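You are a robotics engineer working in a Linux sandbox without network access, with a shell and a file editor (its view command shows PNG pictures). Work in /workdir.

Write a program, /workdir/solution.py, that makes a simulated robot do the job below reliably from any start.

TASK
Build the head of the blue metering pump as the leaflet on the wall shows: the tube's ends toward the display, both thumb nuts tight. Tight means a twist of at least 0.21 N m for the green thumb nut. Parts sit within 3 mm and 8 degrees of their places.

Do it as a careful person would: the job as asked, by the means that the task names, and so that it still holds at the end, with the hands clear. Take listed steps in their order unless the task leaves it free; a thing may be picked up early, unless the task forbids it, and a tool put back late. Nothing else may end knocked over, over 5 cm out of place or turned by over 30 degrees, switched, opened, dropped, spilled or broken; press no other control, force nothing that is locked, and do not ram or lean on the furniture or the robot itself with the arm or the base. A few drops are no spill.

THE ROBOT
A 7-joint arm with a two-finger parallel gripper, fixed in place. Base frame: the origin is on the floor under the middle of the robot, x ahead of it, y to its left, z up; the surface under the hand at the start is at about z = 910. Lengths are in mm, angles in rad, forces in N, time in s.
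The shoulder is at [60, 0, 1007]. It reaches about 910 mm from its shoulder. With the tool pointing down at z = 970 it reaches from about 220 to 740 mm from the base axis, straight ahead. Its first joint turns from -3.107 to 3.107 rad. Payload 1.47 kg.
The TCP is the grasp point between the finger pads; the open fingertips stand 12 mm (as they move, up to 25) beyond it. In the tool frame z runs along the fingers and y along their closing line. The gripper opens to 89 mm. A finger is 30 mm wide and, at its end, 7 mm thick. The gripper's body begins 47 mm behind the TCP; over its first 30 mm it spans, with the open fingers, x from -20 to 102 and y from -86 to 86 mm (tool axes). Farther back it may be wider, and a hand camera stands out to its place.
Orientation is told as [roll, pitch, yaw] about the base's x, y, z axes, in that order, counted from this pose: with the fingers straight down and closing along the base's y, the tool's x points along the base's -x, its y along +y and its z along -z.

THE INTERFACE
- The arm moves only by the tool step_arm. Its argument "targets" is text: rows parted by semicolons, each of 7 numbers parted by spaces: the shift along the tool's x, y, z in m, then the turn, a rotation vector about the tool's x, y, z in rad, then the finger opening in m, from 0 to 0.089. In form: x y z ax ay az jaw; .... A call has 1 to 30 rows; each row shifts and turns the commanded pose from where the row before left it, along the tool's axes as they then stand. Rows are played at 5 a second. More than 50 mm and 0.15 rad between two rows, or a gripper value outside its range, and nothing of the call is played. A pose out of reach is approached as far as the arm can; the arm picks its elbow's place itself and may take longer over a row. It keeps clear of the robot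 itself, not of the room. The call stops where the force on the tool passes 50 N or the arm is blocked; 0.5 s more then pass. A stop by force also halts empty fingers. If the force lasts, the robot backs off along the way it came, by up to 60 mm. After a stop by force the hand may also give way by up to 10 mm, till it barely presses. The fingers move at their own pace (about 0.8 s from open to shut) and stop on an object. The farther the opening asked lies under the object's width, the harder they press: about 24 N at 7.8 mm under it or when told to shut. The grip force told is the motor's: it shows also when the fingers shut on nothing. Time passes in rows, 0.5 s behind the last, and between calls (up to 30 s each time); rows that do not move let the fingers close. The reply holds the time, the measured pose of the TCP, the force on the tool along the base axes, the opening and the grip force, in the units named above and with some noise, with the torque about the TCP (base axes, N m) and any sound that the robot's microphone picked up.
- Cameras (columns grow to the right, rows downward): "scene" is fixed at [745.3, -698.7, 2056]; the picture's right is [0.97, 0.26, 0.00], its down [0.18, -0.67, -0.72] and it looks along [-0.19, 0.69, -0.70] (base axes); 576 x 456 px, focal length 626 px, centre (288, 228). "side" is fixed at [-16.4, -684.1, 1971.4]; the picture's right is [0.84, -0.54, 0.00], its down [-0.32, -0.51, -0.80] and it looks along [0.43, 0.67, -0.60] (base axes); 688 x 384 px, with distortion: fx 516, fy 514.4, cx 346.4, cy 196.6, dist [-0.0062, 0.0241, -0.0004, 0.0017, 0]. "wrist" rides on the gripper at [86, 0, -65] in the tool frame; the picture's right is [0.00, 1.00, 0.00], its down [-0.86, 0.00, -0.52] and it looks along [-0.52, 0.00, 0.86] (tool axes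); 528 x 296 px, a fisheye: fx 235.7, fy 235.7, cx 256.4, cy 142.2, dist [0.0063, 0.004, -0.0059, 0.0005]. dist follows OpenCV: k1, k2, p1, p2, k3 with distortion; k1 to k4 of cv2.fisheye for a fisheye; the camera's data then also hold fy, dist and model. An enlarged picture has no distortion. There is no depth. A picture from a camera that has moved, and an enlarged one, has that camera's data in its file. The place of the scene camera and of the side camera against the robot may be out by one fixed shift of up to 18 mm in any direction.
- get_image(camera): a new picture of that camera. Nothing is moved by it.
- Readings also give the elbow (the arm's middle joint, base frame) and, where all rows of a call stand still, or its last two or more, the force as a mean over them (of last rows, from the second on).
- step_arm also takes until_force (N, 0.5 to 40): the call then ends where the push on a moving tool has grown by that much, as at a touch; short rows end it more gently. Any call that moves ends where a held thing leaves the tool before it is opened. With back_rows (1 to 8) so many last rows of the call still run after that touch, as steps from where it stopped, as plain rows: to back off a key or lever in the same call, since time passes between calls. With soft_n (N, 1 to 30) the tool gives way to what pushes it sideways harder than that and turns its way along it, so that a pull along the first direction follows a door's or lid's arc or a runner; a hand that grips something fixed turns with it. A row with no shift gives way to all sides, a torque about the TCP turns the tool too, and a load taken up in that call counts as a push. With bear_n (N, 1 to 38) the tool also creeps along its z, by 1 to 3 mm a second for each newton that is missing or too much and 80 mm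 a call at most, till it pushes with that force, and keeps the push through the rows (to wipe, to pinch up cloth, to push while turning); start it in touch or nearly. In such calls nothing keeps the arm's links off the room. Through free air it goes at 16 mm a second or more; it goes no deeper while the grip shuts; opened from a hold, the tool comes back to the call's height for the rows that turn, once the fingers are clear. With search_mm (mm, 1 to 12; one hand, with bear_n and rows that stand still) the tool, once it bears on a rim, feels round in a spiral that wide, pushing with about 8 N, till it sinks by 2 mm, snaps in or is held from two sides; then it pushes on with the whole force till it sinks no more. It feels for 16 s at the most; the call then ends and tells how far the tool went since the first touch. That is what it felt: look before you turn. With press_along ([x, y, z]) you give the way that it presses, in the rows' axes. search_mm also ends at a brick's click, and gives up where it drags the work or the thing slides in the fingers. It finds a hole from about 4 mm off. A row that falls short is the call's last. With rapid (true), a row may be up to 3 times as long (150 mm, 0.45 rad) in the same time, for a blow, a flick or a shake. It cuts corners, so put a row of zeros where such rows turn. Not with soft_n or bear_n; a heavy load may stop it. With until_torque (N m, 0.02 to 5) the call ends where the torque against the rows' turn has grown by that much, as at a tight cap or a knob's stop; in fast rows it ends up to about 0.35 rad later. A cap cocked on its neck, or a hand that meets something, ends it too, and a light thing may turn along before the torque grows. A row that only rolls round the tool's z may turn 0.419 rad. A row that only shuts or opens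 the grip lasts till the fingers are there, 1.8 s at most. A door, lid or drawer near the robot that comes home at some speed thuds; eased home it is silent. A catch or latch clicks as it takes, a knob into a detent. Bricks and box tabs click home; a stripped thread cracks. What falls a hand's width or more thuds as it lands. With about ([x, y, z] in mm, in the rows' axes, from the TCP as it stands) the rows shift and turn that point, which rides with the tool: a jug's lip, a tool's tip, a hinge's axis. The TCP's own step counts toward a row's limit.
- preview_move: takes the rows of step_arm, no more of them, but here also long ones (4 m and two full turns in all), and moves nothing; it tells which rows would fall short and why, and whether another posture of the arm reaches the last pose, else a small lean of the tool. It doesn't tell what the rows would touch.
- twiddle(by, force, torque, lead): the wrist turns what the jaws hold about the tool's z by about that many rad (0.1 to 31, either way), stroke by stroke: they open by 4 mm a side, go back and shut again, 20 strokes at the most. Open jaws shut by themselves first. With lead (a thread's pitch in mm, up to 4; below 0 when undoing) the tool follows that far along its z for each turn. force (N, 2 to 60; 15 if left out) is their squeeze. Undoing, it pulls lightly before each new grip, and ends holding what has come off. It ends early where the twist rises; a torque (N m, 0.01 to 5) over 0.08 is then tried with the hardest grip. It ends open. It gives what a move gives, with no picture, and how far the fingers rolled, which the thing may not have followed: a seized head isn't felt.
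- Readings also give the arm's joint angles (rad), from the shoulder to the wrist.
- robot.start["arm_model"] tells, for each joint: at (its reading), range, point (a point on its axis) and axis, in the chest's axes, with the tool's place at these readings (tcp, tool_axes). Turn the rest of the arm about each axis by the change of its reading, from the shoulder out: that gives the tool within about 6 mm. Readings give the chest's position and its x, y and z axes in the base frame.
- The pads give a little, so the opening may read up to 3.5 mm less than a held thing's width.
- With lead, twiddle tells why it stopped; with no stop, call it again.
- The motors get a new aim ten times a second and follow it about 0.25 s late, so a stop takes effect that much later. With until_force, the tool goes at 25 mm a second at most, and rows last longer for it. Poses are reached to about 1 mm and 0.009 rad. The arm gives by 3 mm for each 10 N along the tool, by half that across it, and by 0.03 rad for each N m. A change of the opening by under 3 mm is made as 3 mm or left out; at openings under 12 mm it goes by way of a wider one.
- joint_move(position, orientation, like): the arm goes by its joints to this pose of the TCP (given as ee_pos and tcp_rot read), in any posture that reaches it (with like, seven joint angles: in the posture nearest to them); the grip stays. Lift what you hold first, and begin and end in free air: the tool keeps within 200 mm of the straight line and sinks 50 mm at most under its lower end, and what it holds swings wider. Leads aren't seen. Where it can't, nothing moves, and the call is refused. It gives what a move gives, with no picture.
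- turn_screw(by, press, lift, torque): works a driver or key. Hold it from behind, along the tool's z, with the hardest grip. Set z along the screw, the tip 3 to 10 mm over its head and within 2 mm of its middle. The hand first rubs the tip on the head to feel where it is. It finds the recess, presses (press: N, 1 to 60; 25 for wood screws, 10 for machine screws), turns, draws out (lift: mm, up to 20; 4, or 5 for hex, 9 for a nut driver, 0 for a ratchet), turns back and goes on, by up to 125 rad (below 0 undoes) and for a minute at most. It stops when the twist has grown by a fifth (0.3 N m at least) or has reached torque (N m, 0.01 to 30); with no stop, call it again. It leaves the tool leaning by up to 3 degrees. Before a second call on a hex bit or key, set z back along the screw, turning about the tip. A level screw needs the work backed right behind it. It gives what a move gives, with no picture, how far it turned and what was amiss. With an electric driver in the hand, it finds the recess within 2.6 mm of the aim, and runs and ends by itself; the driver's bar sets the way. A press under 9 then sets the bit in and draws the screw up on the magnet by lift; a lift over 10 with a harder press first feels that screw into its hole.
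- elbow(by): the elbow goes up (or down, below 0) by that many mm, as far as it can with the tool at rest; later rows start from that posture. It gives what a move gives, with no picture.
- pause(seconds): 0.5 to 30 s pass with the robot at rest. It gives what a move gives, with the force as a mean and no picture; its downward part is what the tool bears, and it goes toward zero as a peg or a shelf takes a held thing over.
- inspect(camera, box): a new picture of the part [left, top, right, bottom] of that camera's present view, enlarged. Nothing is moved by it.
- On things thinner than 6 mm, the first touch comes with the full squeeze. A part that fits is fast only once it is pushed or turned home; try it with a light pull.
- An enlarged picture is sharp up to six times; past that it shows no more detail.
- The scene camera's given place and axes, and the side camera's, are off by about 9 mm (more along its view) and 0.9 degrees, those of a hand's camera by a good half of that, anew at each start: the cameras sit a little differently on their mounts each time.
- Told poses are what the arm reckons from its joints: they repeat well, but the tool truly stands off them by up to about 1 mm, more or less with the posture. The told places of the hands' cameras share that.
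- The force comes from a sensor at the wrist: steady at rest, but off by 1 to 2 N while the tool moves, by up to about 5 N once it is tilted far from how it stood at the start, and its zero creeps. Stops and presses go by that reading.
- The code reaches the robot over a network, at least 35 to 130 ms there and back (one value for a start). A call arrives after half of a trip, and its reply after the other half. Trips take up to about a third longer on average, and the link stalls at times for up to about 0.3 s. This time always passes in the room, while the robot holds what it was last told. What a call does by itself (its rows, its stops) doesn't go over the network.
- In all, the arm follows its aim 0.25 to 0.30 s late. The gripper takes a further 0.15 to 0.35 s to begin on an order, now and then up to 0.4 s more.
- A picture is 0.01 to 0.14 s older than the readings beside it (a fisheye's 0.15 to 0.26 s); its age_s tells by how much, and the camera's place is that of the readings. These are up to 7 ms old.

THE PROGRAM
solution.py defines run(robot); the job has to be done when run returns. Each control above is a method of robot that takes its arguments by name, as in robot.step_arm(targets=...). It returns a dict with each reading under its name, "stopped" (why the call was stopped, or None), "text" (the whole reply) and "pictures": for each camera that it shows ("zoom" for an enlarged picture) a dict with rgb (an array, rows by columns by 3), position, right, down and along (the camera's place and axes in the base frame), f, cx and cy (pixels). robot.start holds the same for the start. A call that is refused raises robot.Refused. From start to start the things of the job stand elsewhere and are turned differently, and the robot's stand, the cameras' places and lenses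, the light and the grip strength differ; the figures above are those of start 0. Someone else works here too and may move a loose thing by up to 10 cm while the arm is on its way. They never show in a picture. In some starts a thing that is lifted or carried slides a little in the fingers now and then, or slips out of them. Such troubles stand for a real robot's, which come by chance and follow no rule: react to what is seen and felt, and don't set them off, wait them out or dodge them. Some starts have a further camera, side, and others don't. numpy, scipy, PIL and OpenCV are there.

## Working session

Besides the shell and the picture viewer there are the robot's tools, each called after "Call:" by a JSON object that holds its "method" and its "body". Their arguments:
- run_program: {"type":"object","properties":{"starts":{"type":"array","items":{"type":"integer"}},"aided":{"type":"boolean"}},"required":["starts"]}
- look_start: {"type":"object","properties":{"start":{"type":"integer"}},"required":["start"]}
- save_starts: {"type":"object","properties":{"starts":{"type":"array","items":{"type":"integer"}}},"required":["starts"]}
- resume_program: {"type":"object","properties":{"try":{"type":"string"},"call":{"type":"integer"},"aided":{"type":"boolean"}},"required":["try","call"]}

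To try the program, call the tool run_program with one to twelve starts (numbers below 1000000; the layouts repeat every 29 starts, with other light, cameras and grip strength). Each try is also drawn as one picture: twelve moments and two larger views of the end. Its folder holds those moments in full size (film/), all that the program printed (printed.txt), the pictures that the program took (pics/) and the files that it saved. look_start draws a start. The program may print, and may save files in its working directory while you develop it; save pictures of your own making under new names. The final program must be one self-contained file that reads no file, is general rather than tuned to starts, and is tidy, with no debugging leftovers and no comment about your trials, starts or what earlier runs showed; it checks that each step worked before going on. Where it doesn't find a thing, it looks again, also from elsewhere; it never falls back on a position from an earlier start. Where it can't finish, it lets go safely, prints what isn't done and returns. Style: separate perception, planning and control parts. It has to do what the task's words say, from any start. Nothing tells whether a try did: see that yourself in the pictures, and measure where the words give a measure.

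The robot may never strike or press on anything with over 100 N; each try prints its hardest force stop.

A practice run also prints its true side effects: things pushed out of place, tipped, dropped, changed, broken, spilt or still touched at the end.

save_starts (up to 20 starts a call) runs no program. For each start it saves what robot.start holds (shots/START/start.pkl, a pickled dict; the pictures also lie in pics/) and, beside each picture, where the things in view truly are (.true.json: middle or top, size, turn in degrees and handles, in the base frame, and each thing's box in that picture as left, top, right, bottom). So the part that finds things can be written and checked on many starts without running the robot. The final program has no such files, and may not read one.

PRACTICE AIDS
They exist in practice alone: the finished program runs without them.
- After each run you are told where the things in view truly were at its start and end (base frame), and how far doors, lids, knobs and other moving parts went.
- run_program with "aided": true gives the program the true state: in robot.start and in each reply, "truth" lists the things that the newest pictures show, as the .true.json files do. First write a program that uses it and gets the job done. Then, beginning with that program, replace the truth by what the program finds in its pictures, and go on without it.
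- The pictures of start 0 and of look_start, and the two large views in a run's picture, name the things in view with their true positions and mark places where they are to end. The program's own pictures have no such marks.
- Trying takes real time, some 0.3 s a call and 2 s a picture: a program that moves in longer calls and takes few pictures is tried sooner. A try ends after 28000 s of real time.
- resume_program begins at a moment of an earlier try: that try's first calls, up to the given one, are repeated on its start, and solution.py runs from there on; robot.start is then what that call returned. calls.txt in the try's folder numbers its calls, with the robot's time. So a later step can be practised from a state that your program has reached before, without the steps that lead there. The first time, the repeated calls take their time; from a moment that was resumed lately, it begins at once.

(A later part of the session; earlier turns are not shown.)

```bash
cd /workdir && cat src/40_view.py src/42_outline.py src/44_pump.py
```

```text
# ==================================================================================================
# Perception: pictures and outlines
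# ==================================================================================================

class View:
    """A picture with its camera. The mount corrects the pose that the robot tells for it."""

    def __init__(self, picture, mount=np.eye(4), hand=None, opening=FULL_OPENING):
        self.rgb = np.asarray(picture["rgb"], np.float32)
        self.told = frame(picture["position"])
        axes = np.column_stack([picture["right"], picture["down"], picture["along"]])
        self.told[:3, :3] = Rotation.from_matrix(axes).as_matrix()
        self.focal = picture["f"]
        self.centre = np.array([picture["cx"], picture["cy"]]) - 0.5
        self.fisheye = picture["dist"] if picture.get("model") == "fisheye" else None
        self.mount, self.hand = mount, hand
        self.blinds = []        # (pose, boxes) of what may hide things from the camera
        if hand is not None:
            self.blinds = [(hand, [*finger_boxes(opening), np.array([(-42, -52, 42), (38, 52, 150)])])]

    def behind(self, parts=(), pump=None):
        """The same view, knowing that these parts and the pump's housing may hide things."""
        view = copy(self)
        view.blinds = self.blinds + [(part.pose, part.kind.boxes) for part in parts]
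        if pump is not None:
            view.blinds.append((pump, HOUSING_BOX))
        return view

    @property
    def pose(self):
        return self.told @ self.mount

    @property
    def eye(self):
        return self.pose[:3, 3]

    @property
    def in_hand(self):
        return inverse(self.hand) @ self.told

    def pixels(self, local):
        """Pixels of points that are given in the camera's own axes."""
        if self.fisheye is None:
            return self.centre + self.focal * local[:, :2] / np.maximum(local[:, 2:], 1e-3)
        across = np.maximum(np.hypot(local[:, 0], local[:, 1]), 1e-9)
        angle = np.minimum(np.arctan2(across, local[:, 2]), 1.5)
        radius = angle * np.polyval([*self.fisheye[::-1], 1.0], angle ** 2)
        return self.centre + self.focal * local[:, :2] * (radius / across)[:, None]

    def project(self, points):
        return self.pixels(apply(inverse(self.pose), points))

    def onto_level(self, points, height):
        """Where the lines of sight through the points meet a level plane."""
        sight = points - self.eye
        return self.eye + sight * (height - self.eye[2]) / sight[:, 2:]

    def sees(self, points):
        """Which points lie in the picture and are not hidden."""
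        pixels = self.project(points)
        seen = ((pixels > 1) & (pixels < np.array(self.rgb.shape[1::-1]) - 2)).all(axis=1)
        for pose, boxes in self.blinds:
            local = inverse(pose)
            seen[seen] = ~screened(apply(local, self.eye), apply(local, points[seen]), boxes)
        return seen

    def sample(self, pixels, image=None):
        pixels = pixels.astype(np.float32)
        return cv2.remap(self.rgb if image is None else image, pixels[..., 0], pixels[..., 1],
                         cv2.INTER_LINEAR, borderMode=cv2.BORDER_REPLICATE)

    def from_above(self, grid):
        """The picture laid onto a level grid, and which of the grid's cells it really shows."""
        points = grid.points.reshape(-1, 3)
        shrink = grid.pitch * self.focal / np.linalg.norm(grid.middle - self.eye)
        image = cv2.GaussianBlur(self.rgb, (0, 0), max(0.4 * shrink, 0.1))
        shape = (grid.size, grid.size)
        image = self.sample(self.project(points).reshape(*shape, 2), image)
        return image, self.sees(points).reshape(shape) & (image.max(axis=2) > 6)


class Grid:
    """A level square of cells; rows run along the base's y and columns along its x."""

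    def __init__(self, middle, half, pitch):
        self.middle, self.half, self.pitch = np.asarray(middle, float), half, pitch
        self.size = 2 * int(half / pitch) + 1
        self.corner = self.middle - self.size // 2 * pitch * np.array([1, 1, 0])
        rows, columns = np.indices((self.size, self.size))
        self.points = self.corner + pitch * np.dstack([columns, rows, 0 * rows])

    def place(self, row, column):
        return self.corner + self.pitch * np.array([column, row, 0.0])

    def cells(self, points):
        """(column, row) of the cells under the points."""
        return np.rint((points - self.corner)[:, :2] / self.pitch).astype(np.int32)


def contrast(slopes, tones):
    """Colour slopes weighed by their tones; where either tone will do, their plain size."""
    return np.where(tones.any(axis=-1), (slopes * tones).sum(axis=-1),
                    np.sqrt((slopes ** 2).mean(axis=-1)))


def match(view, outlines, radius):
    """Which of the outlines agrees best with the picture, and under what level shift."""
    points = outlines[0][:, :3]
    extent = np.linalg.norm(points - points.mean(axis=0), axis=1).max()
    grid = Grid((*points.mean(axis=0)[:2], np.median(points[:, 2])), radius + 2.5 * extent,
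                max(extent / 45, 0.45))
    image, seen = view.from_above(grid)
    slopes = np.stack([ndimage.gaussian_filter(image, (1.1, 1.1, 0), order=(*order, 0))
                       for order in ((0, 1), (1, 0))], axis=2) * seen[..., None, None]
    tones = np.unique(np.vstack(outlines)[:, 6:], axis=0)
    fields = np.stack([slopes @ (tone if tone.any() else LIGHT) for tone in tones])
    fields /= np.linalg.norm(fields, axis=-1, keepdims=True) + 1.5
    span = int(radius / grid.pitch)
    windows = np.lib.stride_tricks.sliding_window_view(
        fields.astype(np.float32), (2 * span + 1, 2 * span + 1), axis=(1, 2))
    best = (-np.inf, None, None)
    for index, outline in enumerate(outlines):
        level = view.onto_level(outline[:, :3], grid.middle[2])
        along = view.onto_level(outline[:, :3] + 0.1 * outline[:, 3:6], grid.middle[2]) - level
        left = along[:, [1, 0]] * [-1, 1] / (np.linalg.norm(along, axis=1, keepdims=True) + 1e-9)
        cells = np.clip(grid.cells(level) - span, 0, grid.size - 2 * span - 1)
        tone_of = np.abs(outline[:, None, 6:] - tones).sum(axis=2).argmin(axis=1)
        agreement = np.einsum("nkij,nk->nij", windows[tone_of, cells[:, 1], cells[:, 0]],
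                              left.astype(np.float32))
        either = ~outline[:, 6:].any(axis=1)
        agreement[either] = np.abs(agreement[either])
        score = agreement.mean(axis=0)
        row, column = np.unravel_index(score.argmax(), score.shape)
        if score[row, column] > best[0]:
            shift = frame(grid.pitch * np.array([column - span, row - span, 0]))
            best = (score[row, column], index, shift)
    return best[1:]


class Edges:
    """The picture's edges that lie within a reach (mm) of an outline at a trial pose."""

    def __init__(self, view, outline, pose, reach):
        outline = outline[view.sees(apply(pose, outline[:, :3]))]
        self.view, self.points = view, outline[:, :3]
        self.scale = view.focal / np.linalg.norm(pose[:3, 3] - view.eye)
        expected = view.project(apply(pose, self.points))
        along = view.project(apply(pose, self.points + 0.1 * outline[:, 3:6])) - expected
        along /= np.linalg.norm(along, axis=1, keepdims=True)
        self.normals = along[:, ::-1] * [1, -1]
        count = int(2 * max(reach * self.scale, 2.0)) + 4
        offsets = np.arange(-count, count + 1) / 2
        pixels = expected[:, None] + offsets[:, None] * self.normals[:, None]
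        profiles = sum(view.sample(pixels + side * along[:, None]) for side in (-1, 0, 1)) / 3
        slopes = 2 * ndimage.gaussian_filter1d(profiles, 1.8, axis=1, order=1)[:, 3:-3]
        strength = contrast(slopes, outline[:, None, 6:])
        peak = np.clip(strength.argmax(axis=1), 1, strength.shape[1] - 2)
        a, b, c = (strength[np.arange(len(peak)), peak + k] for k in (-1, 0, 1))
        offset = offsets[peak + 3] + 0.25 * (a - c) / np.minimum(a - 2 * b + c, -1e-6)
        self.found = (b > 1.0) & (b >= a) & (b >= c)
        self.pixels = expected + np.where(self.found, offset, 0)[:, None] * self.normals

    def errors(self, pose, mount=None):
        """How far (mm) the outline at this pose lies off the edges."""
        camera = self.view.pose if mount is None else self.view.told @ mount
        pixels = self.view.pixels(apply(inverse(camera) @ pose, self.points))
        return (((pixels - self.pixels) * self.normals).sum(axis=1) / self.scale)[self.found]

    def agreement(self, pose):
        """The share of the visible outline that has an edge right on it."""
        return (np.abs(self.errors(pose)) < max(0.35, 1.2 / self.scale)).sum() / len(self.points)


def adjust(errors, change, doubt, spread):
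    """Robust least squares: the change that removes the errors, held back by its prior doubt."""
    doubt = np.asarray(doubt, float)
    for _ in range(4):
        now = errors(change)
        slopes = np.column_stack([(errors(change + step) - now) / 1e-3
                                  for step in np.diag(1e-3 * doubt)])
        weighted = slopes.T / (1 + (now / spread) ** 2) ** 2 / (2 * spread) ** 2
        change = change - doubt * np.linalg.solve(weighted @ slopes + np.eye(len(doubt)),
                                                  weighted @ now + change / doubt)
    return change


def fit(views, outline, guess, doubt, reaches=(2.5, 1.2, 0.6)):
    """Refines a pose, doubted by so much along and about its own axes; also gives the agreement."""
    change = np.zeros(6)
    for reach in (*reaches, None):
        pose = guess @ nudge(change)
        edges = [Edges(view, outline, pose, reach or 1.2) for view in views
                 if view.sees(apply(pose, outline[:, :3])).mean() > 0.15]
        if not edges:
            return guess, 0.0
        if reach is None:
            return pose, np.mean([each.agreement(pose) for each in edges])
        change = adjust(lambda c: np.concatenate([each.errors(guess @ nudge(c)) for each in edges]),
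                        change, doubt, reach / 3)


def refine(views, part, doubt, axes=None, reaches=(2.5, 1.2, 0.6)):
    """Fits a part whose pose is doubted in the given axes (else level ones through its middle)."""
    axes = frame(part.middle) if axes is None else axes
    outline = placed(part.outline(views[0].eye), inverse(axes))
    pose, agreement = fit(views, outline, axes, doubt, reaches)
    return part.moved(pose @ inverse(axes)), agreement


def level_doubt(part, shift, turn):
    """The doubt in the pose of a part that rests on a known level."""
    return shift, shift, 0.4, 1e-3, 1e-3, turn if part.turns else 1e-3


def locate(view, part, radius):
    """Finds a part that may have been turned, and shifted by up to the radius, where it lies."""
    step = max(1.3 / part.kind.radius, 0.05)
    yaws = np.arange(-PI / part.turns, PI / part.turns, step) if part.turns else [0.0]
    trials = [part.moved(frame(part.middle, yaw) @ frame(-part.middle)) for yaw in yaws]
    index, shift = match(view, [trial.outline(view.eye) for trial in trials], radius)
    return refine([view], trials[index].moved(shift), level_doubt(part, 2, step))


def find_in_hand(view, held):
    """Finds a part (in the hand frame) where it sits in the fingers, which it may have slid in."""
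    part = held.moved(view.hand)
    found, agreement = refine([view], part, (1.5, 1, 0.4, 0.004, 0.01, 0.01), view.hand)
    if agreement < 0.8:
        trials = [held.moved(view.hand @ frame((0, 0, -18), 0, tilt) @ frame((0, 0, 18 - slide)))
                  for tilt, slide in product(np.arange(-0.3, 0.31, 0.05), (-4, 0, 4, 8, 12))]
        index, shift = match(view, [trial.outline(view.eye) for trial in trials], 12)
        guess = trials[index].moved(shift)
        slid, better = refine([view], guess, (5, 2, 5, 0.004, 0.1, 0.01), view.hand)
        if better > agreement + 0.12:
            found, agreement = slid, better
    return found.moved(inverse(view.hand)), agreement


# ==================================================================================================
# Perception: the pump
# ==================================================================================================

def blueness(rgb):
    return np.log((rgb[..., 2] + 8) / (rgb[..., 0] + 8))


def spot_pump(view, height):
    """Middles of the blue things within reach that are about as large as the pump."""
    grid = Grid((*SHOULDER[:2], height - 18), 800, 4.0)
    image, seen = view.from_above(grid)
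    blue = seen & (blueness(image) > np.median(blueness(view.rgb)) + 0.35)
    blue = cv2.morphologyEx(blue.astype(np.uint8), cv2.MORPH_CLOSE, np.ones((11, 11)))
    spots = []
    for contour in cv2.findContours(blue, cv2.RETR_EXTERNAL, cv2.CHAIN_APPROX_SIMPLE)[0]:
        (column, row), sides, _ = cv2.minAreaRect(contour)
        spot = grid.place(row, column) + (0, 0, 18)
        if 100 < grid.pitch * max(sides) < 300 and 250 < np.linalg.norm(spot - SHOULDER) < 700:
            spots.append((np.prod(sides), spot))
    return [spot for _, spot in sorted(spots, key=lambda entry: -entry[0])]


def find_plate(view, around, radius, fitted):
    """The pose of the pump's top plate near a point, up to half a turn; None if it is not there."""
    trials = [frame(around, yaw) for yaw in np.arange(0, PI, 0.05)]
    index, shift = match(view, [placed(PLATE, trial) for trial in trials], radius)
    guess = shift @ trials[index]
    clear = view.behind(part.moved(guess @ frame(yaw=yaw)) for part, yaw in product(fitted, (0, PI)))
    pose, agreement = fit([clear], PLATE, guess, (5, 5, 10, 1e-3, 1e-3, 0.05), (5, 2, 1))
    shown = view.sees(apply(pose, PLATE[:, :3])).mean()
    return pose if agreement > 0.7 and shown > 0.5 else None


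def calibrate(views, pump, fitted):
    """From many views of the plate: how the camera really sits on the hand, and the pump's pose."""
    plates = [(view, find_plate(view, pump[:3, 3], 25, fitted)) for view in views]
    edges = [Edges(view, PLATE, plate @ frame(yaw=0 if plate[:3, 0] @ pump[:3, 0] > 0 else PI), 1.0)
             for view, plate in plates if plate is not None]
    if len(edges) < 5:
        raise Setback("the pump's plate was seen too seldom")

    def errors(change):
        plate, mount = pump @ nudge(change[6:]), nudge(change[:6])
        return np.concatenate([each.errors(plate, mount) for each in edges])

    change, doubt = np.zeros(12), (4, 4, 4, 0.01, 0.01, 0.01, 9, 9, 9, 2e-4, 2e-4, 0.02)
    for spread in (8.0, 2.0, 0.7):
        change = adjust(errors, change, doubt, spread)
    if np.median(np.abs(errors(change))) > 0.8:
        raise Setback("the views of the pump do not agree")
    return nudge(change[:6]), pump @ nudge(change[6:])


def face_the_display(views, pump):
    """The pump's pose with its display toward -x, judged by the long side that was seen best."""
    face = np.array([[(-HOUSING[0], y, z) for y in range(-65, 66, 2)] for z in range(-50, -2, 2)])
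    sights = []
    for view, pose in product(views, (pump, pump @ frame(yaw=PI))):
        points = apply(pose, face.reshape(-1, 3))
        eye = apply(inverse(pose), view.eye) - face.mean(axis=(0, 1))
        if view.sees(points).mean() > 0.9:
            blue = blueness(view.sample(view.project(points).reshape(*face.shape[:2], 2)))
            panel = (blue[:12] < np.percentile(blue, 85) - 0.25).mean()
            sights.append((-eye[0] / np.linalg.norm(eye), panel, pose))
    slant, panel, pose = max(sights, key=lambda sight: sight[0], default=(0, 0, None))
    if slant < 0.1 or 0.15 < panel < 0.4:
        raise Setback("the pump's display was not made out")
    return pose if panel >= 0.4 else pose @ frame(yaw=PI)


def find_seated(views, pump, seat, height):
    """The part for this seat (pump's frame), if most views show it at that height over the seat."""
    expected = seat.moved(raised(pump, height))
    sights = [refine([view], expected, level_doubt(seat, 0.7, 0.03), reaches=(1.5, 0.8))
              for view in views]
    turns = [yaw_of(inverse(expected.pose) @ part.pose) for part, agreement in sights
             if agreement > 0.5 and gap(part.pose, expected.pose) < 2.5]
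    if 2 * len(turns) <= len(views):
        return None
    return Part(seat.kind, seat.pose @ frame(yaw=np.median(turns)))
```

```bash
cd /workdir && cat src/46_bench.py src/50_plan.py
```

```text
# ==================================================================================================
# Perception: the bench
# ==================================================================================================

def mosaic(views, grid):
    """The colour that most views give each cell, as a multiple of the bench's own colour."""
    middle = np.linalg.norm(grid.points - grid.middle, axis=2) < 260
    layers = []
    for view in views:
        image, seen = view.from_above(grid)
        own = np.median(image[seen & middle], axis=0)
        layers.append(np.where(seen[..., None], (image + 3) / (own + 3), np.inf))
    count = np.isfinite(layers).sum(axis=0, keepdims=True)
    colours = np.take_along_axis(np.sort(layers, axis=0), np.maximum(count - 1, 0) // 2, axis=0)[0]
    return np.where(count[0] > 0, colours, 0.01)


def sweep(views, grid, heights):
    """For each height over the grid: how well the views agree on an edge there, from 0 to 1."""
    floor = Grid(grid.middle, 2 * grid.half, grid.pitch)
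    floors = []
    for view in views:
        image, seen = view.from_above(floor)
        seen = ndimage.binary_erosion(seen, iterations=4)
        floors.append(np.dstack([np.log(image.mean(axis=2) + 5), seen]).astype(np.float32))
    for height in heights:
        total, power, count = 0, 0, 0
        for view, image in zip(views, floors):
            stretch = 1 / (1 - height / (view.eye[2] - grid.middle[2]))
            shift = (view.eye + stretch * (grid.corner - view.eye) - floor.corner)[:2] / grid.pitch
            layer = cv2.warpAffine(image, np.column_stack([stretch * np.eye(2), shift]),
                                   (grid.size, grid.size),
                                   flags=cv2.INTER_LINEAR | cv2.WARP_INVERSE_MAP)
            grey, seen = cv2.GaussianBlur(layer[..., 0], (0, 0), 0.8), layer[..., 1] > 0.99
            slope = np.array([cv2.Sobel(grey, -1, 1, 0), cv2.Sobel(grey, -1, 0, 1)])
            slope *= seen / (cv2.magnitude(*slope) + 0.12)
            total, power, count = total + slope, power + slope ** 2, count + seen
        pairs = (total ** 2 - power).sum(axis=0) / np.maximum(count * (count - 1), 20)
        yield cv2.GaussianBlur(pairs, (0, 0), 2.5)


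def identify(views, kind, spot, radius):
    """The way of lying near a spot that the three best views agree with most, and how well."""
    body = apply(spot, kind.solid)
    views = sorted(views, key=lambda v: np.linalg.norm(v.eye - spot[:3, 3]) - 2000 * v.sees(body).mean())
    rated = []
    for lie in kind.lies:
        part, _ = locate(views[0], Part(kind, spot @ lie, spot[2, 3]), radius)
        agreements = [refine([view], part, level_doubt(part, 1.5, 0.03))[1] for view in views[:3]]
        rated.append((part, np.mean(agreements)))
    return max(rated, key=lambda entry: entry[1] - 0.08 * entry[0].toppled)


def patches(mask, grid, kind):
    """(row, column) of the mask's patches that are of a kind's size; small ones may touch."""
    mask = cv2.morphologyEx(mask.astype(np.uint8), cv2.MORPH_CLOSE, np.ones((3, 3)))
    contours = cv2.findContours(mask, cv2.RETR_EXTERNAL, cv2.CHAIN_APPROX_SIMPLE)[0]
    if kind.drums:
        depth = ndimage.distance_transform_edt(cv2.drawContours(mask, contours, -1, 1, cv2.FILLED))
        depth = grid.pitch * ndimage.gaussian_filter(depth, 1.0)
        peaks = depth == ndimage.maximum_filter(depth, 9)
        return np.argwhere(peaks & (depth > 4.5) & (depth < kind.radius + 4))
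    rectangles = [cv2.minAreaRect(contour) for contour in contours]
    sizes = [grid.pitch * (np.sort(sides)[::-1] + 1) for _, sides, _ in rectangles]
    return [middle[::-1] for (middle, _, _), size in zip(rectangles, sizes)
            if (size > 0.6 * np.array(kind.size)).all() and size[0] < 1.3 * kind.size[0] + 15]


def spot_parts(views, grid, colours, bench):
    """The parts that seem to lie on the bench, going by colour, size and outline."""
    light = colours.mean(axis=2)
    parts = []
    for kind in sorted(KINDS, key=lambda kind: -kind.radius):
        mask = kind.shows(light, *np.moveaxis(colours / light[..., None], 2, 0))
        for row, column in patches(mask, grid, kind):
            spot = frame((*grid.place(row, column)[:2], bench))
            part, agreement = identify(views, kind, spot, 4 + 0.35 * kind.radius)
            apart = all(box_distance(apply(inverse(other.pose), [part.middle]), other.kind.boxes) > 4
                        for other in parts)
            if agreement > (0.73 if part.toppled else 0.6) and apart:
                parts.append(part)
    return parts


def find_stray(views, pump, fitted, seat):
    """A part for this seat that has dropped onto the plate or the part under the seat, or None."""
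    twins = [part.moved(pump) for part in fitted if part.kind is seat.kind]
    views = [view.behind(twins) for view in views]
    spots = product((-45, -15, 15, 45), (-54, -18, 18, 54), (0, seat.pose[2, 3]))
    part, agreement = max((identify(views, seat.kind, pump @ frame(spot), 19) for spot in spots),
                          key=lambda entry: entry[1])
    return part if agreement > 0.6 else None


def find_askew(views, pump, seat):
    """A large part for this seat that has dropped onto the pump and lies at any slant, or None."""
    kind = seat.kind
    views = sorted(views, key=lambda view: -view.sees(apply(pump, PUMP_SOLID)).mean())[:7]
    above = min(views, key=lambda view: gap(view.pose, pump))
    middle, step = apply(pump, seat.middle), max(2.2 / kind.radius, 0.05)
    sights = []
    for lean, roll in product((-0.4, -0.2, 0, 0.2, 0.4), repeat=2):
        trials = [seat.moved(frame(middle + (0, 0, rise), 0, lean, roll) @ frame(yaw=yaw)
                             @ frame(-middle) @ pump)
                  for rise, yaw in product(np.arange(0, kind.entry - seat.pose[2, 3] + 1, 12), np.arange(-0.8, 0.8, step))]
        index, shift = match(above, [trial.outline(above.eye) for trial in trials], 65)
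        sights.append(refine(views, trials[index].moved(shift), (6, 6, 12, 0.2, 0.2, 0.06),
                             reaches=(8, 5, 3, 2, 1)))
    return sights


def plain_cells(colours):
    """The cells that have the bench's own colour, in light or in shadow."""
    light = colours.mean(axis=2)
    return (np.abs(colours / light[..., None] - 1).max(axis=2) < 0.06) & (abs(light - 0.9) < 0.45)


def bare_top(colours):
    """The largest patch of plain cells."""
    labels, _ = ndimage.label(ndimage.binary_opening(plain_cells(colours), iterations=4))
    return labels == np.bincount(labels[labels > 0]).argmax()


def find_clearings(grid, colours, bench):
    """Spots of the bench, not far from the pump, that have nothing near them."""
    free = grid.pitch * ndimage.distance_transform_edt(bare_top(colours)) > 40
    free &= np.linalg.norm(grid.points - grid.middle, axis=2) < 250
    return [(x, y, bench) for x, y, _ in grid.points[::15, ::15][free[::15, ::15]]]


def find_clutter(views, grid, colours, pump, parts):
    """Points that fill what else stands on the bench, and the walls round it."""
    bench, plain = pump[2, 3] - PLATE_HEIGHT, plain_cells(colours)

    # Glass shows little, so a faint edge counts where the thing also has a foot to stand on.
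    needed = np.where(plain, 0.37, 0.17)
    heights = np.arange(8, 240, 4.0)
    floor = Grid((*grid.middle[:2], bench), grid.half, grid.pitch)
    scores = np.array(list(sweep(views, floor, heights)))
    peaks = (scores > needed) & (scores >= ndimage.maximum_filter1d(scores, 5, axis=0))
    tops = (peaks * heights[:, None, None]).max(axis=0)

    known = np.zeros(tops.shape, np.uint8)
    for solid in (apply(pump, 1.18 * PUMP_SOLID), *[part.solid for part in parts]):
        cv2.fillConvexPoly(known, cv2.convexHull(grid.cells(solid)), 1)
    room = np.vstack([np.argwhere(bare_top(colours))[:, ::-1], grid.cells([np.zeros(3)])])
    room = cv2.convexHull(room.astype(np.int32))
    inside = cv2.fillConvexPoly(np.zeros_like(known), room, 1) > 0
    tops[ndimage.binary_dilation(known, iterations=6) | ~inside] = 0
    tops[(tops < 30) & (plain | ndimage.binary_dilation(known, iterations=14))] = 0     # shadows
    tops = ndimage.grey_opening(tops, size=2)
    patches, _ = ndimage.label(tops > 10, np.ones((3, 3)))
    tops[np.bincount(patches.ravel())[patches] < 12] = 0

    tops = ndimage.maximum_filter(tops, size=3)[::2, ::2]
    things = np.column_stack([grid.points[::2, ::2, :2][tops > 10], bench + 3 + tops[tops > 10]])
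    corners = [grid.place(row, column)[:2] for column, row in [*room[:, 0], room[0, 0]]]
    walls = np.vstack([np.linspace(a, b, int(np.linalg.norm(b - a) / 12) + 1, endpoint=False)
                       for a, b in zip(corners, corners[1:])])
    walls = np.column_stack([walls, np.full(len(walls), bench + 450)])
    return extrude(things, bench), extrude(walls, bench)


@dataclass
class Scene:
    pump: np.ndarray
    fitted: list            # parts at their seats, in the pump's frame
    loose: list
    clearings: list
    clutter: np.ndarray
    walls: np.ndarray

    @property
    def bench(self):
        return self.pump[2, 3] - PLATE_HEIGHT

    def things(self, but=None):
        """Points that fill everything on the bench, but for one loose part."""
        parts = [*self.loose, *[part.moved(self.pump) for part in self.fitted]]
        return np.vstack([apply(self.pump, PUMP_SOLID), self.clutter,
                          *[part.solid for part in parts if part is not but]])

    def obstacles(self, level, but=None):
        """The things and walls that stand up over a level."""
        points = np.vstack([self.things(but), self.walls])
        return points[points[:, 2] > level + 1]


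def map_bench(views, pump, fitted):
    bench = pump[2, 3] - PLATE_HEIGHT
    views = [view.behind(pump=pump) for view in views]
    grid = Grid((*pump[:2, 3], bench + 18), 440, 2.0)
    colours = mosaic(views, grid)
    loose = [part for part in spot_parts(views, grid, colours, bench) if gap(part.pose, pump) > 65]
    return Scene(pump, fitted, loose, find_clearings(grid, colours, bench),
                 *find_clutter(views, grid, colours, pump, loose))


# ==================================================================================================
# Planning
# ==================================================================================================

AMPLE = 15.0                # room beyond which more is of no use
SPREAD, RELEASE = 12.0, 8.0     # opening beyond a part's width, to take it and to let it go


def turn_between(start, start_winding, goal):
    """The change of yaw from one pose to another, the way round that the last joint allows."""
    return winding(goal) - start_winding + wrap(azimuth(goal[:3, 3]) - azimuth(start[:3, 3]))


def trace(start, start_winding, stations, step):
    """Closely spaced poses through the stations."""
    poses, wound = [], start_winding
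    for goal in stations:
        shift = goal[:3, 3] - start[:3, 3]
        turn, tip = turn_between(start, wound, goal), slant_of(goal) - slant_of(start)
        count = int(np.ceil(max(np.linalg.norm(shift) / step, np.linalg.norm([turn, *tip]) / 0.12, 1)))
        for share in np.arange(1, count + 1) / count:
            poses.append(frame(start[:3, 3] + share * shift, yaw_of(start) + share * turn,
                               *slant_of(start) + share * tip))
        start, wound = goal, winding(goal)
    return poses


def facing_out(position, lean, wound=0.0):
    """The hand at a position, with the camera on the side away from the robot unless wound."""
    return frame(position, azimuth(position) + PI + wound, lean)


def lookout_stations():
    """Poses from which the camera sweeps the whole bench."""
    return [facing_out(SHOULDER + apply(frame(yaw=bearing), (320, 0, 240)), 0.7)
            for bearing in (0.0, 0.7, -0.7)]


def survey_stations(pump, attempt):
    """Poses high over the bench from which the camera sees all round the pump, from many sides."""
    out = outward(pump)
    left = np.cross((0, 0, 1), out)
    middle = pump + (0, 0, 260) + apply(frame(yaw=2.4 * attempt), (min(10 * attempt, 25), 0, 0))
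    return [facing_out(middle + ahead * out + aside * left, lean)
            for ahead, aside, lean in ((-200, 0, 0.65), (-230, -20, 0.2), (-190, -170, 0.25),
                                       (-60, -200, 0.4), (-50, -130, 0.9), (20, 0, 0.8),
                                       (-50, 130, 0.9), (-70, 130, 0.35), (-200, 140, 0.4))]


def calibration_stations(pump):
    return [facing_out(pump + [0, 0, 145] - 25 * outward(pump), 0.0, wound)
            for wound in (-1.9, 0.0, 1.9)]


def clearance(pose, boxes, points):
    """How far boxes that ride with a pose stay off the points; AMPLE at most."""
    points = apply(inverse(pose), points)
    near = ((points > boxes.min(axis=(0, 1)) - AMPLE) & (points < boxes.max(axis=(0, 1)) + AMPLE))
    return box_distance(points[near.all(axis=1)], boxes).min(initial=AMPLE)


def merit(hand, opening, points):
    """The room round the hand in this pose, less what is awkward about it for the arm."""
    wound, rise = abs(winding(hand)), headroom(hand)
    twisted = wound + 100 * max(wound - 2.7, 0)
    strained = 0.2 * max(90 - rise, 0) + 2 * max(35 - rise, 0)
    folded = 0.3 * max(300 - np.linalg.norm(stretch(hand)), 0) + 80 * max(0.45 - wrist_bend(hand), 0)
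    room = clearance(hand, hand_boxes(opening), points)
    return room - 2 * max(4 - room, 0) - twisted - strained - folded


def rate_grips(scene, part, grips):
    """For each (grip, penalty): its merit for taking this part, which should stay in view."""
    kind, level = part.kind, part.level
    points, body = scene.obstacles(level, but=part), apply(inverse(scene.pump), part.solid[::5])
    ratings = []
    for grip, penalty in grips:
        hand = part.pose @ grip
        hidden = screened(apply(inverse(scene.pump) @ hand, CAMERA), body, HOUSING_BOX).mean()
        sunk = max(level + SKIM - 0.8 - tip_height(hand, kind.width), 0)
        ratings.append(merit(hand, kind.width + SPREAD, points) - penalty - 12 * hidden - 100 * sunk)
    return np.array(ratings)


def plan_transfer(scene, part, seat):
    """The best grip on a loose part, and the turn of its seat (pump's frame) that goes with it."""
    kind = part.kind
    points = scene.obstacles(scene.pump[2, 3] + kind.floor, but=part)
    count = kind.turns or 12
    seats = [seat @ frame(yaw=2 * PI * k / count) for k in range(count)]
    ratings = rate_grips(scene, part, kind.grips)

    def rating(index, seat):
        start, goal = (pose @ kind.grips[index][0] for pose in (part.pose, scene.pump @ seat))
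        return (ratings[index] + merit(goal, kind.width + RELEASE, points)
                - 2 * abs(turn_between(start, winding(start), goal)))

    index, seat = max(product(np.argsort(-ratings)[:16], seats), key=lambda plan: rating(*plan))
    return kind.grips[index][0], seat


def next_tilts(part):
    """The tilts that take a toppled part a quarter turn at most toward standing."""
    if part.tilt > 0.75 * PI:
        return [PI / 2]
    return [0, PI] if len(part.kind.drums) == 1 else [0]


def handlings(part, goals):
    """Ways to take a round part as it lies and to set it down at one of these tilts.

    Each is a grip, a penalty and the hand's pose over the spot where it lets go. The part turns
    as the hand changes its lean; what is left of the turn, it does itself as it settles.
    """
    kind = part.kind
    _, bottom, top = kind.drums[-1]
    band = [(0, 0, z) for z in np.arange(bottom + 0.5, top)]
    spins = [0] if part.turns else np.arange(12) * PI / 6
    ways = []
    for goal, facing, lean, aside in product(goals, (-1, 1), LEANS, range(-12, 13, 2)):
        hand = grip_on(aside, 0, (facing < 0) * PI, lean, kind.width, SKIM)
        held = inverse(hand) @ rested(kind.drums, part.tilt)
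        x, _, z = apply(held, band).T
        hold = ((np.abs(x) < 14) & (z > 0.5 - finger_reach(kind.width))).sum()
        wanted = lean + facing * (goal - part.tilt)
        left = wanted - np.clip(wanted, LEANS[0], LEANS[-1])
        if hold >= 4 and abs(left) < 0.35:
            landing = rested(kind.drums, goal - facing * left) @ inverse(held)
            drop = max(SKIM - tip_height(landing, kind.width), 0)
            penalty = drop + 20 * abs(left) + 1.5 * max(11 - hold, 0) + 3 * abs(lean - 0.1)
            ways += [(frame(yaw=spin) @ inverse(held), penalty, raised(landing, drop))
                     for spin in spins]
    return sorted(ways, key=lambda way: way[1])


def plan_righting(scene, part):
    """A grip on a toppled part, and the hand's pose for setting it down a step nearer upright.

    Where there is no room for the grip that turns it, it is only carried to where there is.
    """
    def best(ways):
        ratings = rate_grips(scene, part, [way[:2] for way in ways])
        return ratings.max() + ways[0][1], ways[ratings.argmax()]

    turnings = handlings(part, next_tilts(part))
    rating, (grip, _, landing) = best(turnings)
    hands = [landing]
    if rating < 0:
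        _, (grip, _, landing) = best(handlings(part, [part.tilt]))
        hands = [landing, rested(part.kind.drums, part.tilt) @ turnings[0][0]]

    points, opening = scene.obstacles(scene.bench, but=part), part.kind.width + SPREAD
    spots = [frame(place, yaw) for place in (*scene.clearings, part.spot[:3, 3])
             for yaw in np.arange(12) * PI / 6]
    spot = max(spots, key=lambda spot: min(merit(spot @ hand, opening, points) for hand in hands)
               - 0.01 * gap(spot, part.pose))
    return grip, spot @ landing


def climb(hand, level):
    """Stations from a pose to a level over it: straight up, then inward where the reach ends."""
    top = raised(hand, max(level - hand[2, 3], 0))
    for _ in range(30):
        if headroom(top) >= 5:
            break
        top = frame(-10 * outward(top[:3, 3])) @ top
    return [raised(hand, np.clip(headroom(hand) - 5, 0, top[2, 3] - hand[2, 3])), top]


def approaches(scene, start, goal):
    """Stations from which a held part, already turned, may cover the last stretch to its goal.

    Onto the pump it comes from the front or the back, which is the short way and between the studs.
    """
    ways = [((start - goal)[:3, 3] * min(120 / (gap(start, goal) + 1e-6), 1), 25)]
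    if gap(goal, scene.pump) < 80 < gap(start, scene.pump):
        ways += [(side * 120 * scene.pump[:3, 0], 0) for side in (-1, 1)]
    return [([frame(way) @ goal, goal], penalty) for way, penalty in ways]


def plan_route(scene, start, start_winding, goal, opening, held):
    """Stations up, across and down to the goal, and the least room along them.

    A held part is carried no higher than the things on the way ask, so that it cannot fall far.
    """
    things, boxes = scene.things(), hand_boxes(opening)
    everything = np.vstack([things, scene.walls])

    def room(hand):
        free = clearance(hand, boxes, everything)
        return min(free, clearance(hand @ held.pose, held.kind.boxes, things)) if held else free

    def lowest_free(hand):
        top = min(hand[2, 3] + headroom(hand) - 5, scene.bench + 290)
        enough = max(room(goal) - 1, 6) if held and gap(hand, goal) < 80 else AMPLE
        best = (-np.inf, None)
        for height in np.arange(min(floor, top), top + 1, 10):
            free = room(raised(hand, height - hand[2, 3]))
            if free > best[0] + 1:
                best = (free, height)
            if free >= enough:
                break
        return best[1]

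    def arched(stations, inward):
        path = [start, *trace(start, start_winding, stations, 20)]
        bulge = inward * np.sin(np.linspace(0, PI, len(path)))
        path = [frame(-by * outward(hand[:3, 3])) @ hand for by, hand in zip(bulge, path)]
        needed = ndimage.maximum_filter1d([lowest_free(hand) for hand in path], 3)
        needed[[0, -1]] = np.maximum(needed[[0, -1]], (start[2, 3], goal[2, 3]))
        heights = np.minimum(np.maximum.accumulate(needed),
                             np.maximum.accumulate(needed[::-1])[::-1])
        return [raised(hand, min(height - hand[2, 3], headroom(hand) - 3))
                for hand, height in zip(path, heights)]

    floor = goal[2, 3] - (goal[2, 3] - scene.bench - (68 if held else 165)) // 10 * 10
    routes = []
    for inward in (0, 60, 120, 180):
        for stations, penalty in approaches(scene, start, goal) if held else [([goal], 0)]:
            path = arched(stations, inward)
            free = min(room(hand) for hand in path)
            lack = max(min(room(path[0]), room(path[-1]), 12) - 2 - free, 0)
            cost = 30 * lack + penalty + max(hand[2, 3] for hand in path) + len(path)
            routes.append((cost, lack, [*path, goal], free))
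        _, lack, route, free = min(routes, key=lambda entry: entry[0])
        if not lack:
            break
    return route, free


def pinched(part, grip):
    """Where a part (hand frame) comes to sit once the pads have centred and squared it."""
    pose = inverse(grip)
    pose[[0, 2], 3] += apply(part.pose, grip[:3, 3])[[0, 2]]
    return Part(part.kind, pose)
```

```bash
cd /workdir && cat src/60_arm.py src/70_job.py
```

```text
# ==================================================================================================
# Control
# ==================================================================================================

FELL_SHORT = "the arm fell short"


def numbers(values):
    return " ".join(f"{value:.6f}" for value in values)


class Arm:
    """Moves the hand, works the fingers and takes pictures."""

    def __init__(self, robot):
        self.robot = robot
        self.reading = robot.start
        self.jaw = min(self.width, FULL_OPENING)
        self.aim = self.pose
        self.mount = np.eye(4)
        self.lens = self.picture()

    @property
    def pose(self):
        pose = frame(self.reading["ee_pos"])
        pose[:3, :3] = Rotation.from_euler("xyz", self.reading["tcp_rot"]).as_matrix()
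        return pose

    @property
    def width(self):
        return self.reading["width"]

    @property
    def winding(self):
        """The present winding, with the last joint telling which way round the hand is turned."""
        told = -self.reading["joint angles"][6]
        return told + wrap(winding(self.pose) - told)

    def call(self, control, **arguments):
        try:
            return getattr(self.robot, control)(**arguments)
        except self.robot.Refused as refusal:
            self.aim = self.pose
            raise Setback(f"the robot refused {control}: {refusal}") from refusal

    def follow(self, poses, **options):
        """Runs through closely spaced poses; returns why the robot stopped early, if it did.

        The joints stick a little, so the commanded pose is reckoned by averaging the readings.
        """
        for first in range(0, len(poses), 30):
            rows = []
            for pose in poses[first:first + 30]:
                step = change_of(TOOL_IN_HAND @ inverse(self.aim) @ pose @ TOOL_IN_HAND)
                rows.append(numbers([*step[:3] / 1000, *step[3:], self.jaw / 1000]))
                self.aim = pose
            self.reading = self.call("step_arm", targets="; ".join(rows), **options)
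            error = change_of(inverse(self.aim) @ self.pose)
            short = np.linalg.norm(error[:3]) > 6 or np.linalg.norm(error[3:]) > 0.06
            if self.reading["stopped"] or short:
                self.aim = self.pose
                return self.reading["stopped"] or FELL_SHORT
        self.aim = self.aim @ nudge(0.35 * error)
        return None

    def move(self, *stations, step=40.0, **options):
        """Goes through the stations in straight lines and comes to rest."""
        poses = trace(self.aim, self.winding, stations, step)
        stop = self.follow(poses + poses[-1:] * 2, **options)
        if stop is FELL_SHORT and self.raise_elbow():
            reached = np.argmin([distance(self.aim, pose) for pose in poses])
            poses = trace(self.aim, self.winding, poses[reached:], step)
            stop = self.follow(poses + poses[-1:] * 2, **options)
        return stop

    def raise_elbow(self):
        """Brings the elbow back up if the hand's turns have swung it out; tells whether they had."""
        swung = abs(np.cross(outward(self.aim[:3, 3]), self.reading["elbow"] - SHOULDER)[2]) > 60
        if swung:
            self.reading = self.call("elbow", by=200)
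            self.aim = self.pose
        return swung

    def grip(self, opening):
        self.jaw = float(np.clip(opening, 0, FULL_OPENING))
        self.follow([self.aim])

    def feel_for_hole(self):
        """Works the held part into its hole, then eases off what still strains it sideways."""
        self.follow([self.aim] * 2, bear_n=6, search_mm=3)
        self.follow([self.aim] * 4, soft_n=1.5)
        self.aim = self.pose

    def screw_down(self, torque):
        """Turns the nut between the fingers until it is tight; returns the twist that it took."""
        for _ in range(5):
            self.reading = self.call("twiddle", by=25, lead=THREAD_PITCH, torque=torque)
            self.aim, self.jaw, stop = self.pose, self.width, self.reading["stopped"]
            if stop:
                told = re.search(r"about ([\d.]+) N m", stop)
                return float(told[1]) if told else torque * ("rose to the torque" in stop)
        return 0.0

    def picture(self, camera="wrist"):
        picture = self.call("get_image", camera=camera)["pictures"][camera]
        if camera != "wrist":
            return View(picture)
        return View(picture, self.mount, self.pose, self.width)

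    def close_up(self, point, radius):
        """An enlarged wrist picture of the ball of this radius round the point."""
        local = apply(inverse(self.pose @ self.lens.in_hand @ self.mount), [point])
        half = np.clip(self.lens.focal * radius / np.linalg.norm(local), 44, 146)
        size = np.array(self.lens.rgb.shape[1::-1])
        middle = np.clip(self.lens.pixels(local)[0], half, size - half)
        box = [int(round(value)) for value in (*(middle - half), *(middle + half))]
        picture = self.call("inspect", camera="wrist", box=box)["pictures"]["zoom"]
        return View(picture, self.mount, self.pose, self.width)


class Assembler:
    """Carries out the leaflet's steps, checking each one and looking afresh after a setback."""

    def __init__(self, robot):
        self.arm = Arm(robot)
        self.scene = None
        self.overview = []      # the close views of the pump from the last survey, while they hold
        self.fitted = []        # parts at their seats, in the pump's frame
        self.held = None        # the part in the fingers, in the hand frame
        self.origin = None      # the hand's pose when it took that part

    def build(self):
        """Goes through the steps until all are done or one of them has failed too often."""
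        setbacks = 0
        while len(self.fitted) < len(STEPS) and setbacks < PATIENCE:
            step = STEPS[len(self.fitted)]
            try:
                if setbacks:
                    self.let_go()
                if setbacks or self.scene is None:
                    self.survey(setbacks)
                self.install(step)
                setbacks = 0
            except Setback as setback:
                print(f"{step.kind.name}: {setback}")
                setbacks += 1

    def leave(self):
        """Takes the hand clear of the work and reports how far that has come."""
        try:
            self.let_go()
        except Setback as setback:
            print(f"Could not put the part back: {setback}")
            self.arm.grip(FULL_OPENING)
        undone = [step.kind.name for step in STEPS[len(self.fitted):]]
        print(f"Not done: {', '.join(undone)}." if undone else "The pump head is built.")

    # ---- moving about ----

    def holding(self):
        return abs(self.arm.width - self.held.kind.width) < 3.5

    def go(self, *stations, **options):
        stop = self.arm.move(*stations, **options)
        if self.held and not self.holding():
            raise Setback("it slipped out of the fingers")
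        if stop:
            raise Setback("the hand was stopped on its way")

    def travel(self, goal):
        arm = self.arm
        route, room = plan_route(self.scene, arm.aim, arm.winding, goal, arm.width, self.held)
        if room < -2:
            raise Setback("there is no free way for the hand")
        self.go(*route, step=30.0, **({"until_force": 8} if room < 5 else {}))

    def set_down(self, hand):
        """Lets go of the held part with the hand in this pose, or where it touches just before."""
        self.travel(raised(hand, 25))
        self.arm.move(hand, step=3.0, until_force=4)
        self.arm.grip(self.held.kind.width + SPREAD)
        self.held = None

    def let_go(self):
        """Puts back what is held and draws the hand up."""
        if self.held and self.holding():
            self.set_down(self.origin)
        self.held = None
        self.arm.move(*climb(self.arm.aim, BENCH_HEIGHT + 300))

    # ---- looking round ----

    def pump_spots(self):
        """Where the pump may be: where it just was, then going by one picture after another."""
        height = BENCH_HEIGHT + PLATE_HEIGHT
        if self.scene:
            yield self.scene.pump[:3, 3]
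        yield from spot_pump(self.arm.picture("scene"), height)
        for station in lookout_stations():
            self.go(station)
            for camera in ("wrist", "scene"):
                yield from spot_pump(self.arm.picture(camera), height)

    def search_pump(self):
        for spot in self.pump_spots():
            self.go(facing_out(spot + [0, 0, 260] - 130 * outward(spot), 0.6))
            pump = find_plate(self.arm.close_up(spot, 200), spot, 110, self.fitted)
            if pump is not None:
                return pump
        raise Setback("the pump was not found")

    def survey(self, attempt):
        """Finds the pump, the parts and what stands in the way; each attempt looks from elsewhere."""
        arm = self.arm
        arm.jaw = FULL_OPENING
        arm.raise_elbow()
        pump = self.search_pump()
        wide, close = [], []
        for station in survey_stations(pump[:3, 3], attempt):
            self.go(station)
            wide.append(arm.picture())
            close.append(arm.close_up(pump[:3, 3], 110))
        for station in calibration_stations(pump[:3, 3]):
            self.go(station)
            close.append(arm.close_up(pump[:3, 3], 100))
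        arm.mount, pump = calibrate(close, pump, self.fitted)
        for view in wide + close:
            view.mount = arm.mount
        self.scene = map_bench(wide, face_the_display(close, pump), self.fitted)
        self.overview = close

    def look_at(self, part, margin):
        return self.arm.close_up(part.middle, part.kind.radius + margin).behind(pump=self.scene.pump)

    def check_seat(self, seat, height):
        seated = find_seated([self.look_at(seat.moved(self.scene.pump), 20)], self.scene.pump,
                             seat, height)
        if seated is None:
            raise Setback("it is not seen at its seat")
        return seated

    # ---- one part ----

    def install(self, step):
        """Brings a part to its seat, unless the last survey shows that it is there already."""
        kind, overview, self.overview = step.kind, self.overview, []
        seat = step.moved(self.fitted[0].pose) if kind is ROLLER else step
        sights = (find_seated(overview, self.scene.pump, seat, height)
                  for height in np.arange(0, kind.thread + 1, 3))
        seated = next(filter(None, sights), None)
        if seated is None:
            part = self.choose(seat, overview)
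            goal = self.take(part, seat)
            if part.toppled:
                self.set_down(goal)
                raise Setback("it had toppled, so it was turned first")
            self.insert(Part(kind, goal))
            seated = self.check_seat(seat, kind.thread)
        if kind.thread:
            self.tighten(seat)
            seated = self.check_seat(seat, 0)
        self.fitted.append(seated)

    def choose(self, seat, overview):
        """The loose part to take next; one that has dropped onto the pump comes first."""
        scene, kind = self.scene, seat.kind
        parts = [part for part in scene.loose if part.kind is kind]
        wanted = sum(step.kind is kind for step in STEPS[len(self.fitted):])
        if overview and kind.drums and len(parts) < wanted:
            stray = find_stray(overview, scene.pump, self.fitted, seat)
            if stray is not None:
                scene.loose.append(stray)
                return stray
        if not parts:
            raise Setback("none was found")
        return min(parts, key=lambda part: (part.toppled, gap(part.pose, scene.pump)))

    def take(self, part, seat):
        """Picks up a part. Returns its seat's pose, or for a toppled one where to set it down."""
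        arm, scene, kind = self.arm, self.scene, part.kind
        arm.grip(kind.width + SPREAD)
        arm.raise_elbow()
        for _ in range(4):
            grip, goal = (plan_righting(scene, part) if part.toppled
                          else plan_transfer(scene, part, seat.pose))
            hand = part.pose @ grip
            self.travel(raised(hand, min(kind.height + 30, headroom(hand) - 3)))
            found, agreement = identify([self.look_at(part, 38)], kind, part.spot, 30)
            if agreement < 0.55:
                raise Setback("it is no longer where it lay")
            part.pose = found.pose
            if distance(hand, part.pose @ grip) < 6:
                break
        else:
            raise Setback("it does not lie still")
        hand = part.pose @ grip
        self.go(raised(hand, arm.aim[2, 3] - hand[2, 3] - 4))
        self.go(hand, step=5.0, until_force=6)
        found, agreement = refine([self.look_at(part, 15)], part, level_doubt(part, 1.5, 0.01))
        if agreement < 0.45:
            raise Setback("it is not between the fingers")
        arm.grip(kind.width - 10)
        self.origin = arm.pose
        self.held = pinched(found.moved(inverse(arm.pose)), grip)
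        scene.loose.remove(part)
        if not self.holding():
            arm.grip(kind.width + SPREAD)
            self.held = None
            raise Setback("the fingers did not close on it")
        return goal

    def line_up(self, seat):
        """Looks at the plate and at the held part; gives the hand's pose with that at its seat."""
        arm, scene = self.arm, self.scene
        parts = [self.held.moved(arm.pose), *[part.moved(scene.pump) for part in self.fitted]]
        view = arm.close_up(apply(scene.pump, (0, 0, 10)), 105).behind(parts)
        pump, agreement = fit([view], PLATE, scene.pump, (2, 2, 0.3, 1e-3, 1e-3, 0.01))
        if agreement < 0.55:
            raise Setback("the pump is not where it was")
        scene.pump = pump
        self.held, agreement = find_in_hand(self.look_at(parts[0], 18), self.held)
        if agreement < 0.45:
            raise Setback("it is not seen in the fingers")
        return pump @ seat.pose @ inverse(self.held.pose)

    def insert(self, seat):
        """Lowers the held part onto its shaft, pin or studs, and lets go of it there."""
        arm, kind = self.arm, self.held.kind
        entry = kind.entry - seat.pose[2, 3]
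        self.travel(raised(self.scene.pump @ seat.pose @ inverse(self.held.pose), entry + 14))
        seated = self.line_up(seat)
        drop = max(self.scene.pump[2, 3] + kind.floor + 1.2 - tip_height(seated, kind.width), 0)
        for height in (7, 5, 3):
            self.go(raised(seated, entry + height))
        goal = max(drop, kind.thread - 2)
        for _ in range(4):
            left = arm.aim[2, 3] - seated[2, 3]
            heights = [*np.arange(left - 1, max(left - 9, goal), -1), *np.arange(left - 9, goal, -4)]
            arm.follow([raised(arm.aim, height - left) for height in (*heights, goal, goal)],
                       until_force=5)
            if not self.holding():
                raise Setback("it slipped out of the fingers")
            if gap(arm.pose, seated) > 5:
                raise Setback("it has slid off beside its seat")
            if arm.pose[2, 3] - seated[2, 3] < max(drop, kind.thread) + 2.5:
                break
            arm.feel_for_hole()
        else:
            raise Setback("it does not go on")
        arm.grip(kind.width + RELEASE)
        self.held = None
        self.go(raised(arm.aim, seated[2, 3] - arm.aim[2, 3] + STUD_HEIGHT + 18 - seat.pose[2, 3]))

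    def tighten(self, nut):
        arm = self.arm
        arm.grip(NUT.width + SPREAD)
        centre = apply(self.scene.pump @ nut.pose, (0, 0, NUT.thread + 4 + finger_reach(NUT.width)))
        hand = facing_out(centre, 0.0)
        self.travel(raised(hand, 35))
        self.go(hand, step=5.0, until_force=6)
        twist = arm.screw_down(TIGHTENING)
        self.go(raised(arm.aim, 30))
        if twist < 1.15 * TIGHT:
            raise Setback("it does not come tight")


def run(robot):
    assembler = Assembler(robot)
    try:
        assembler.build()
    finally:
        assembler.leave()
```

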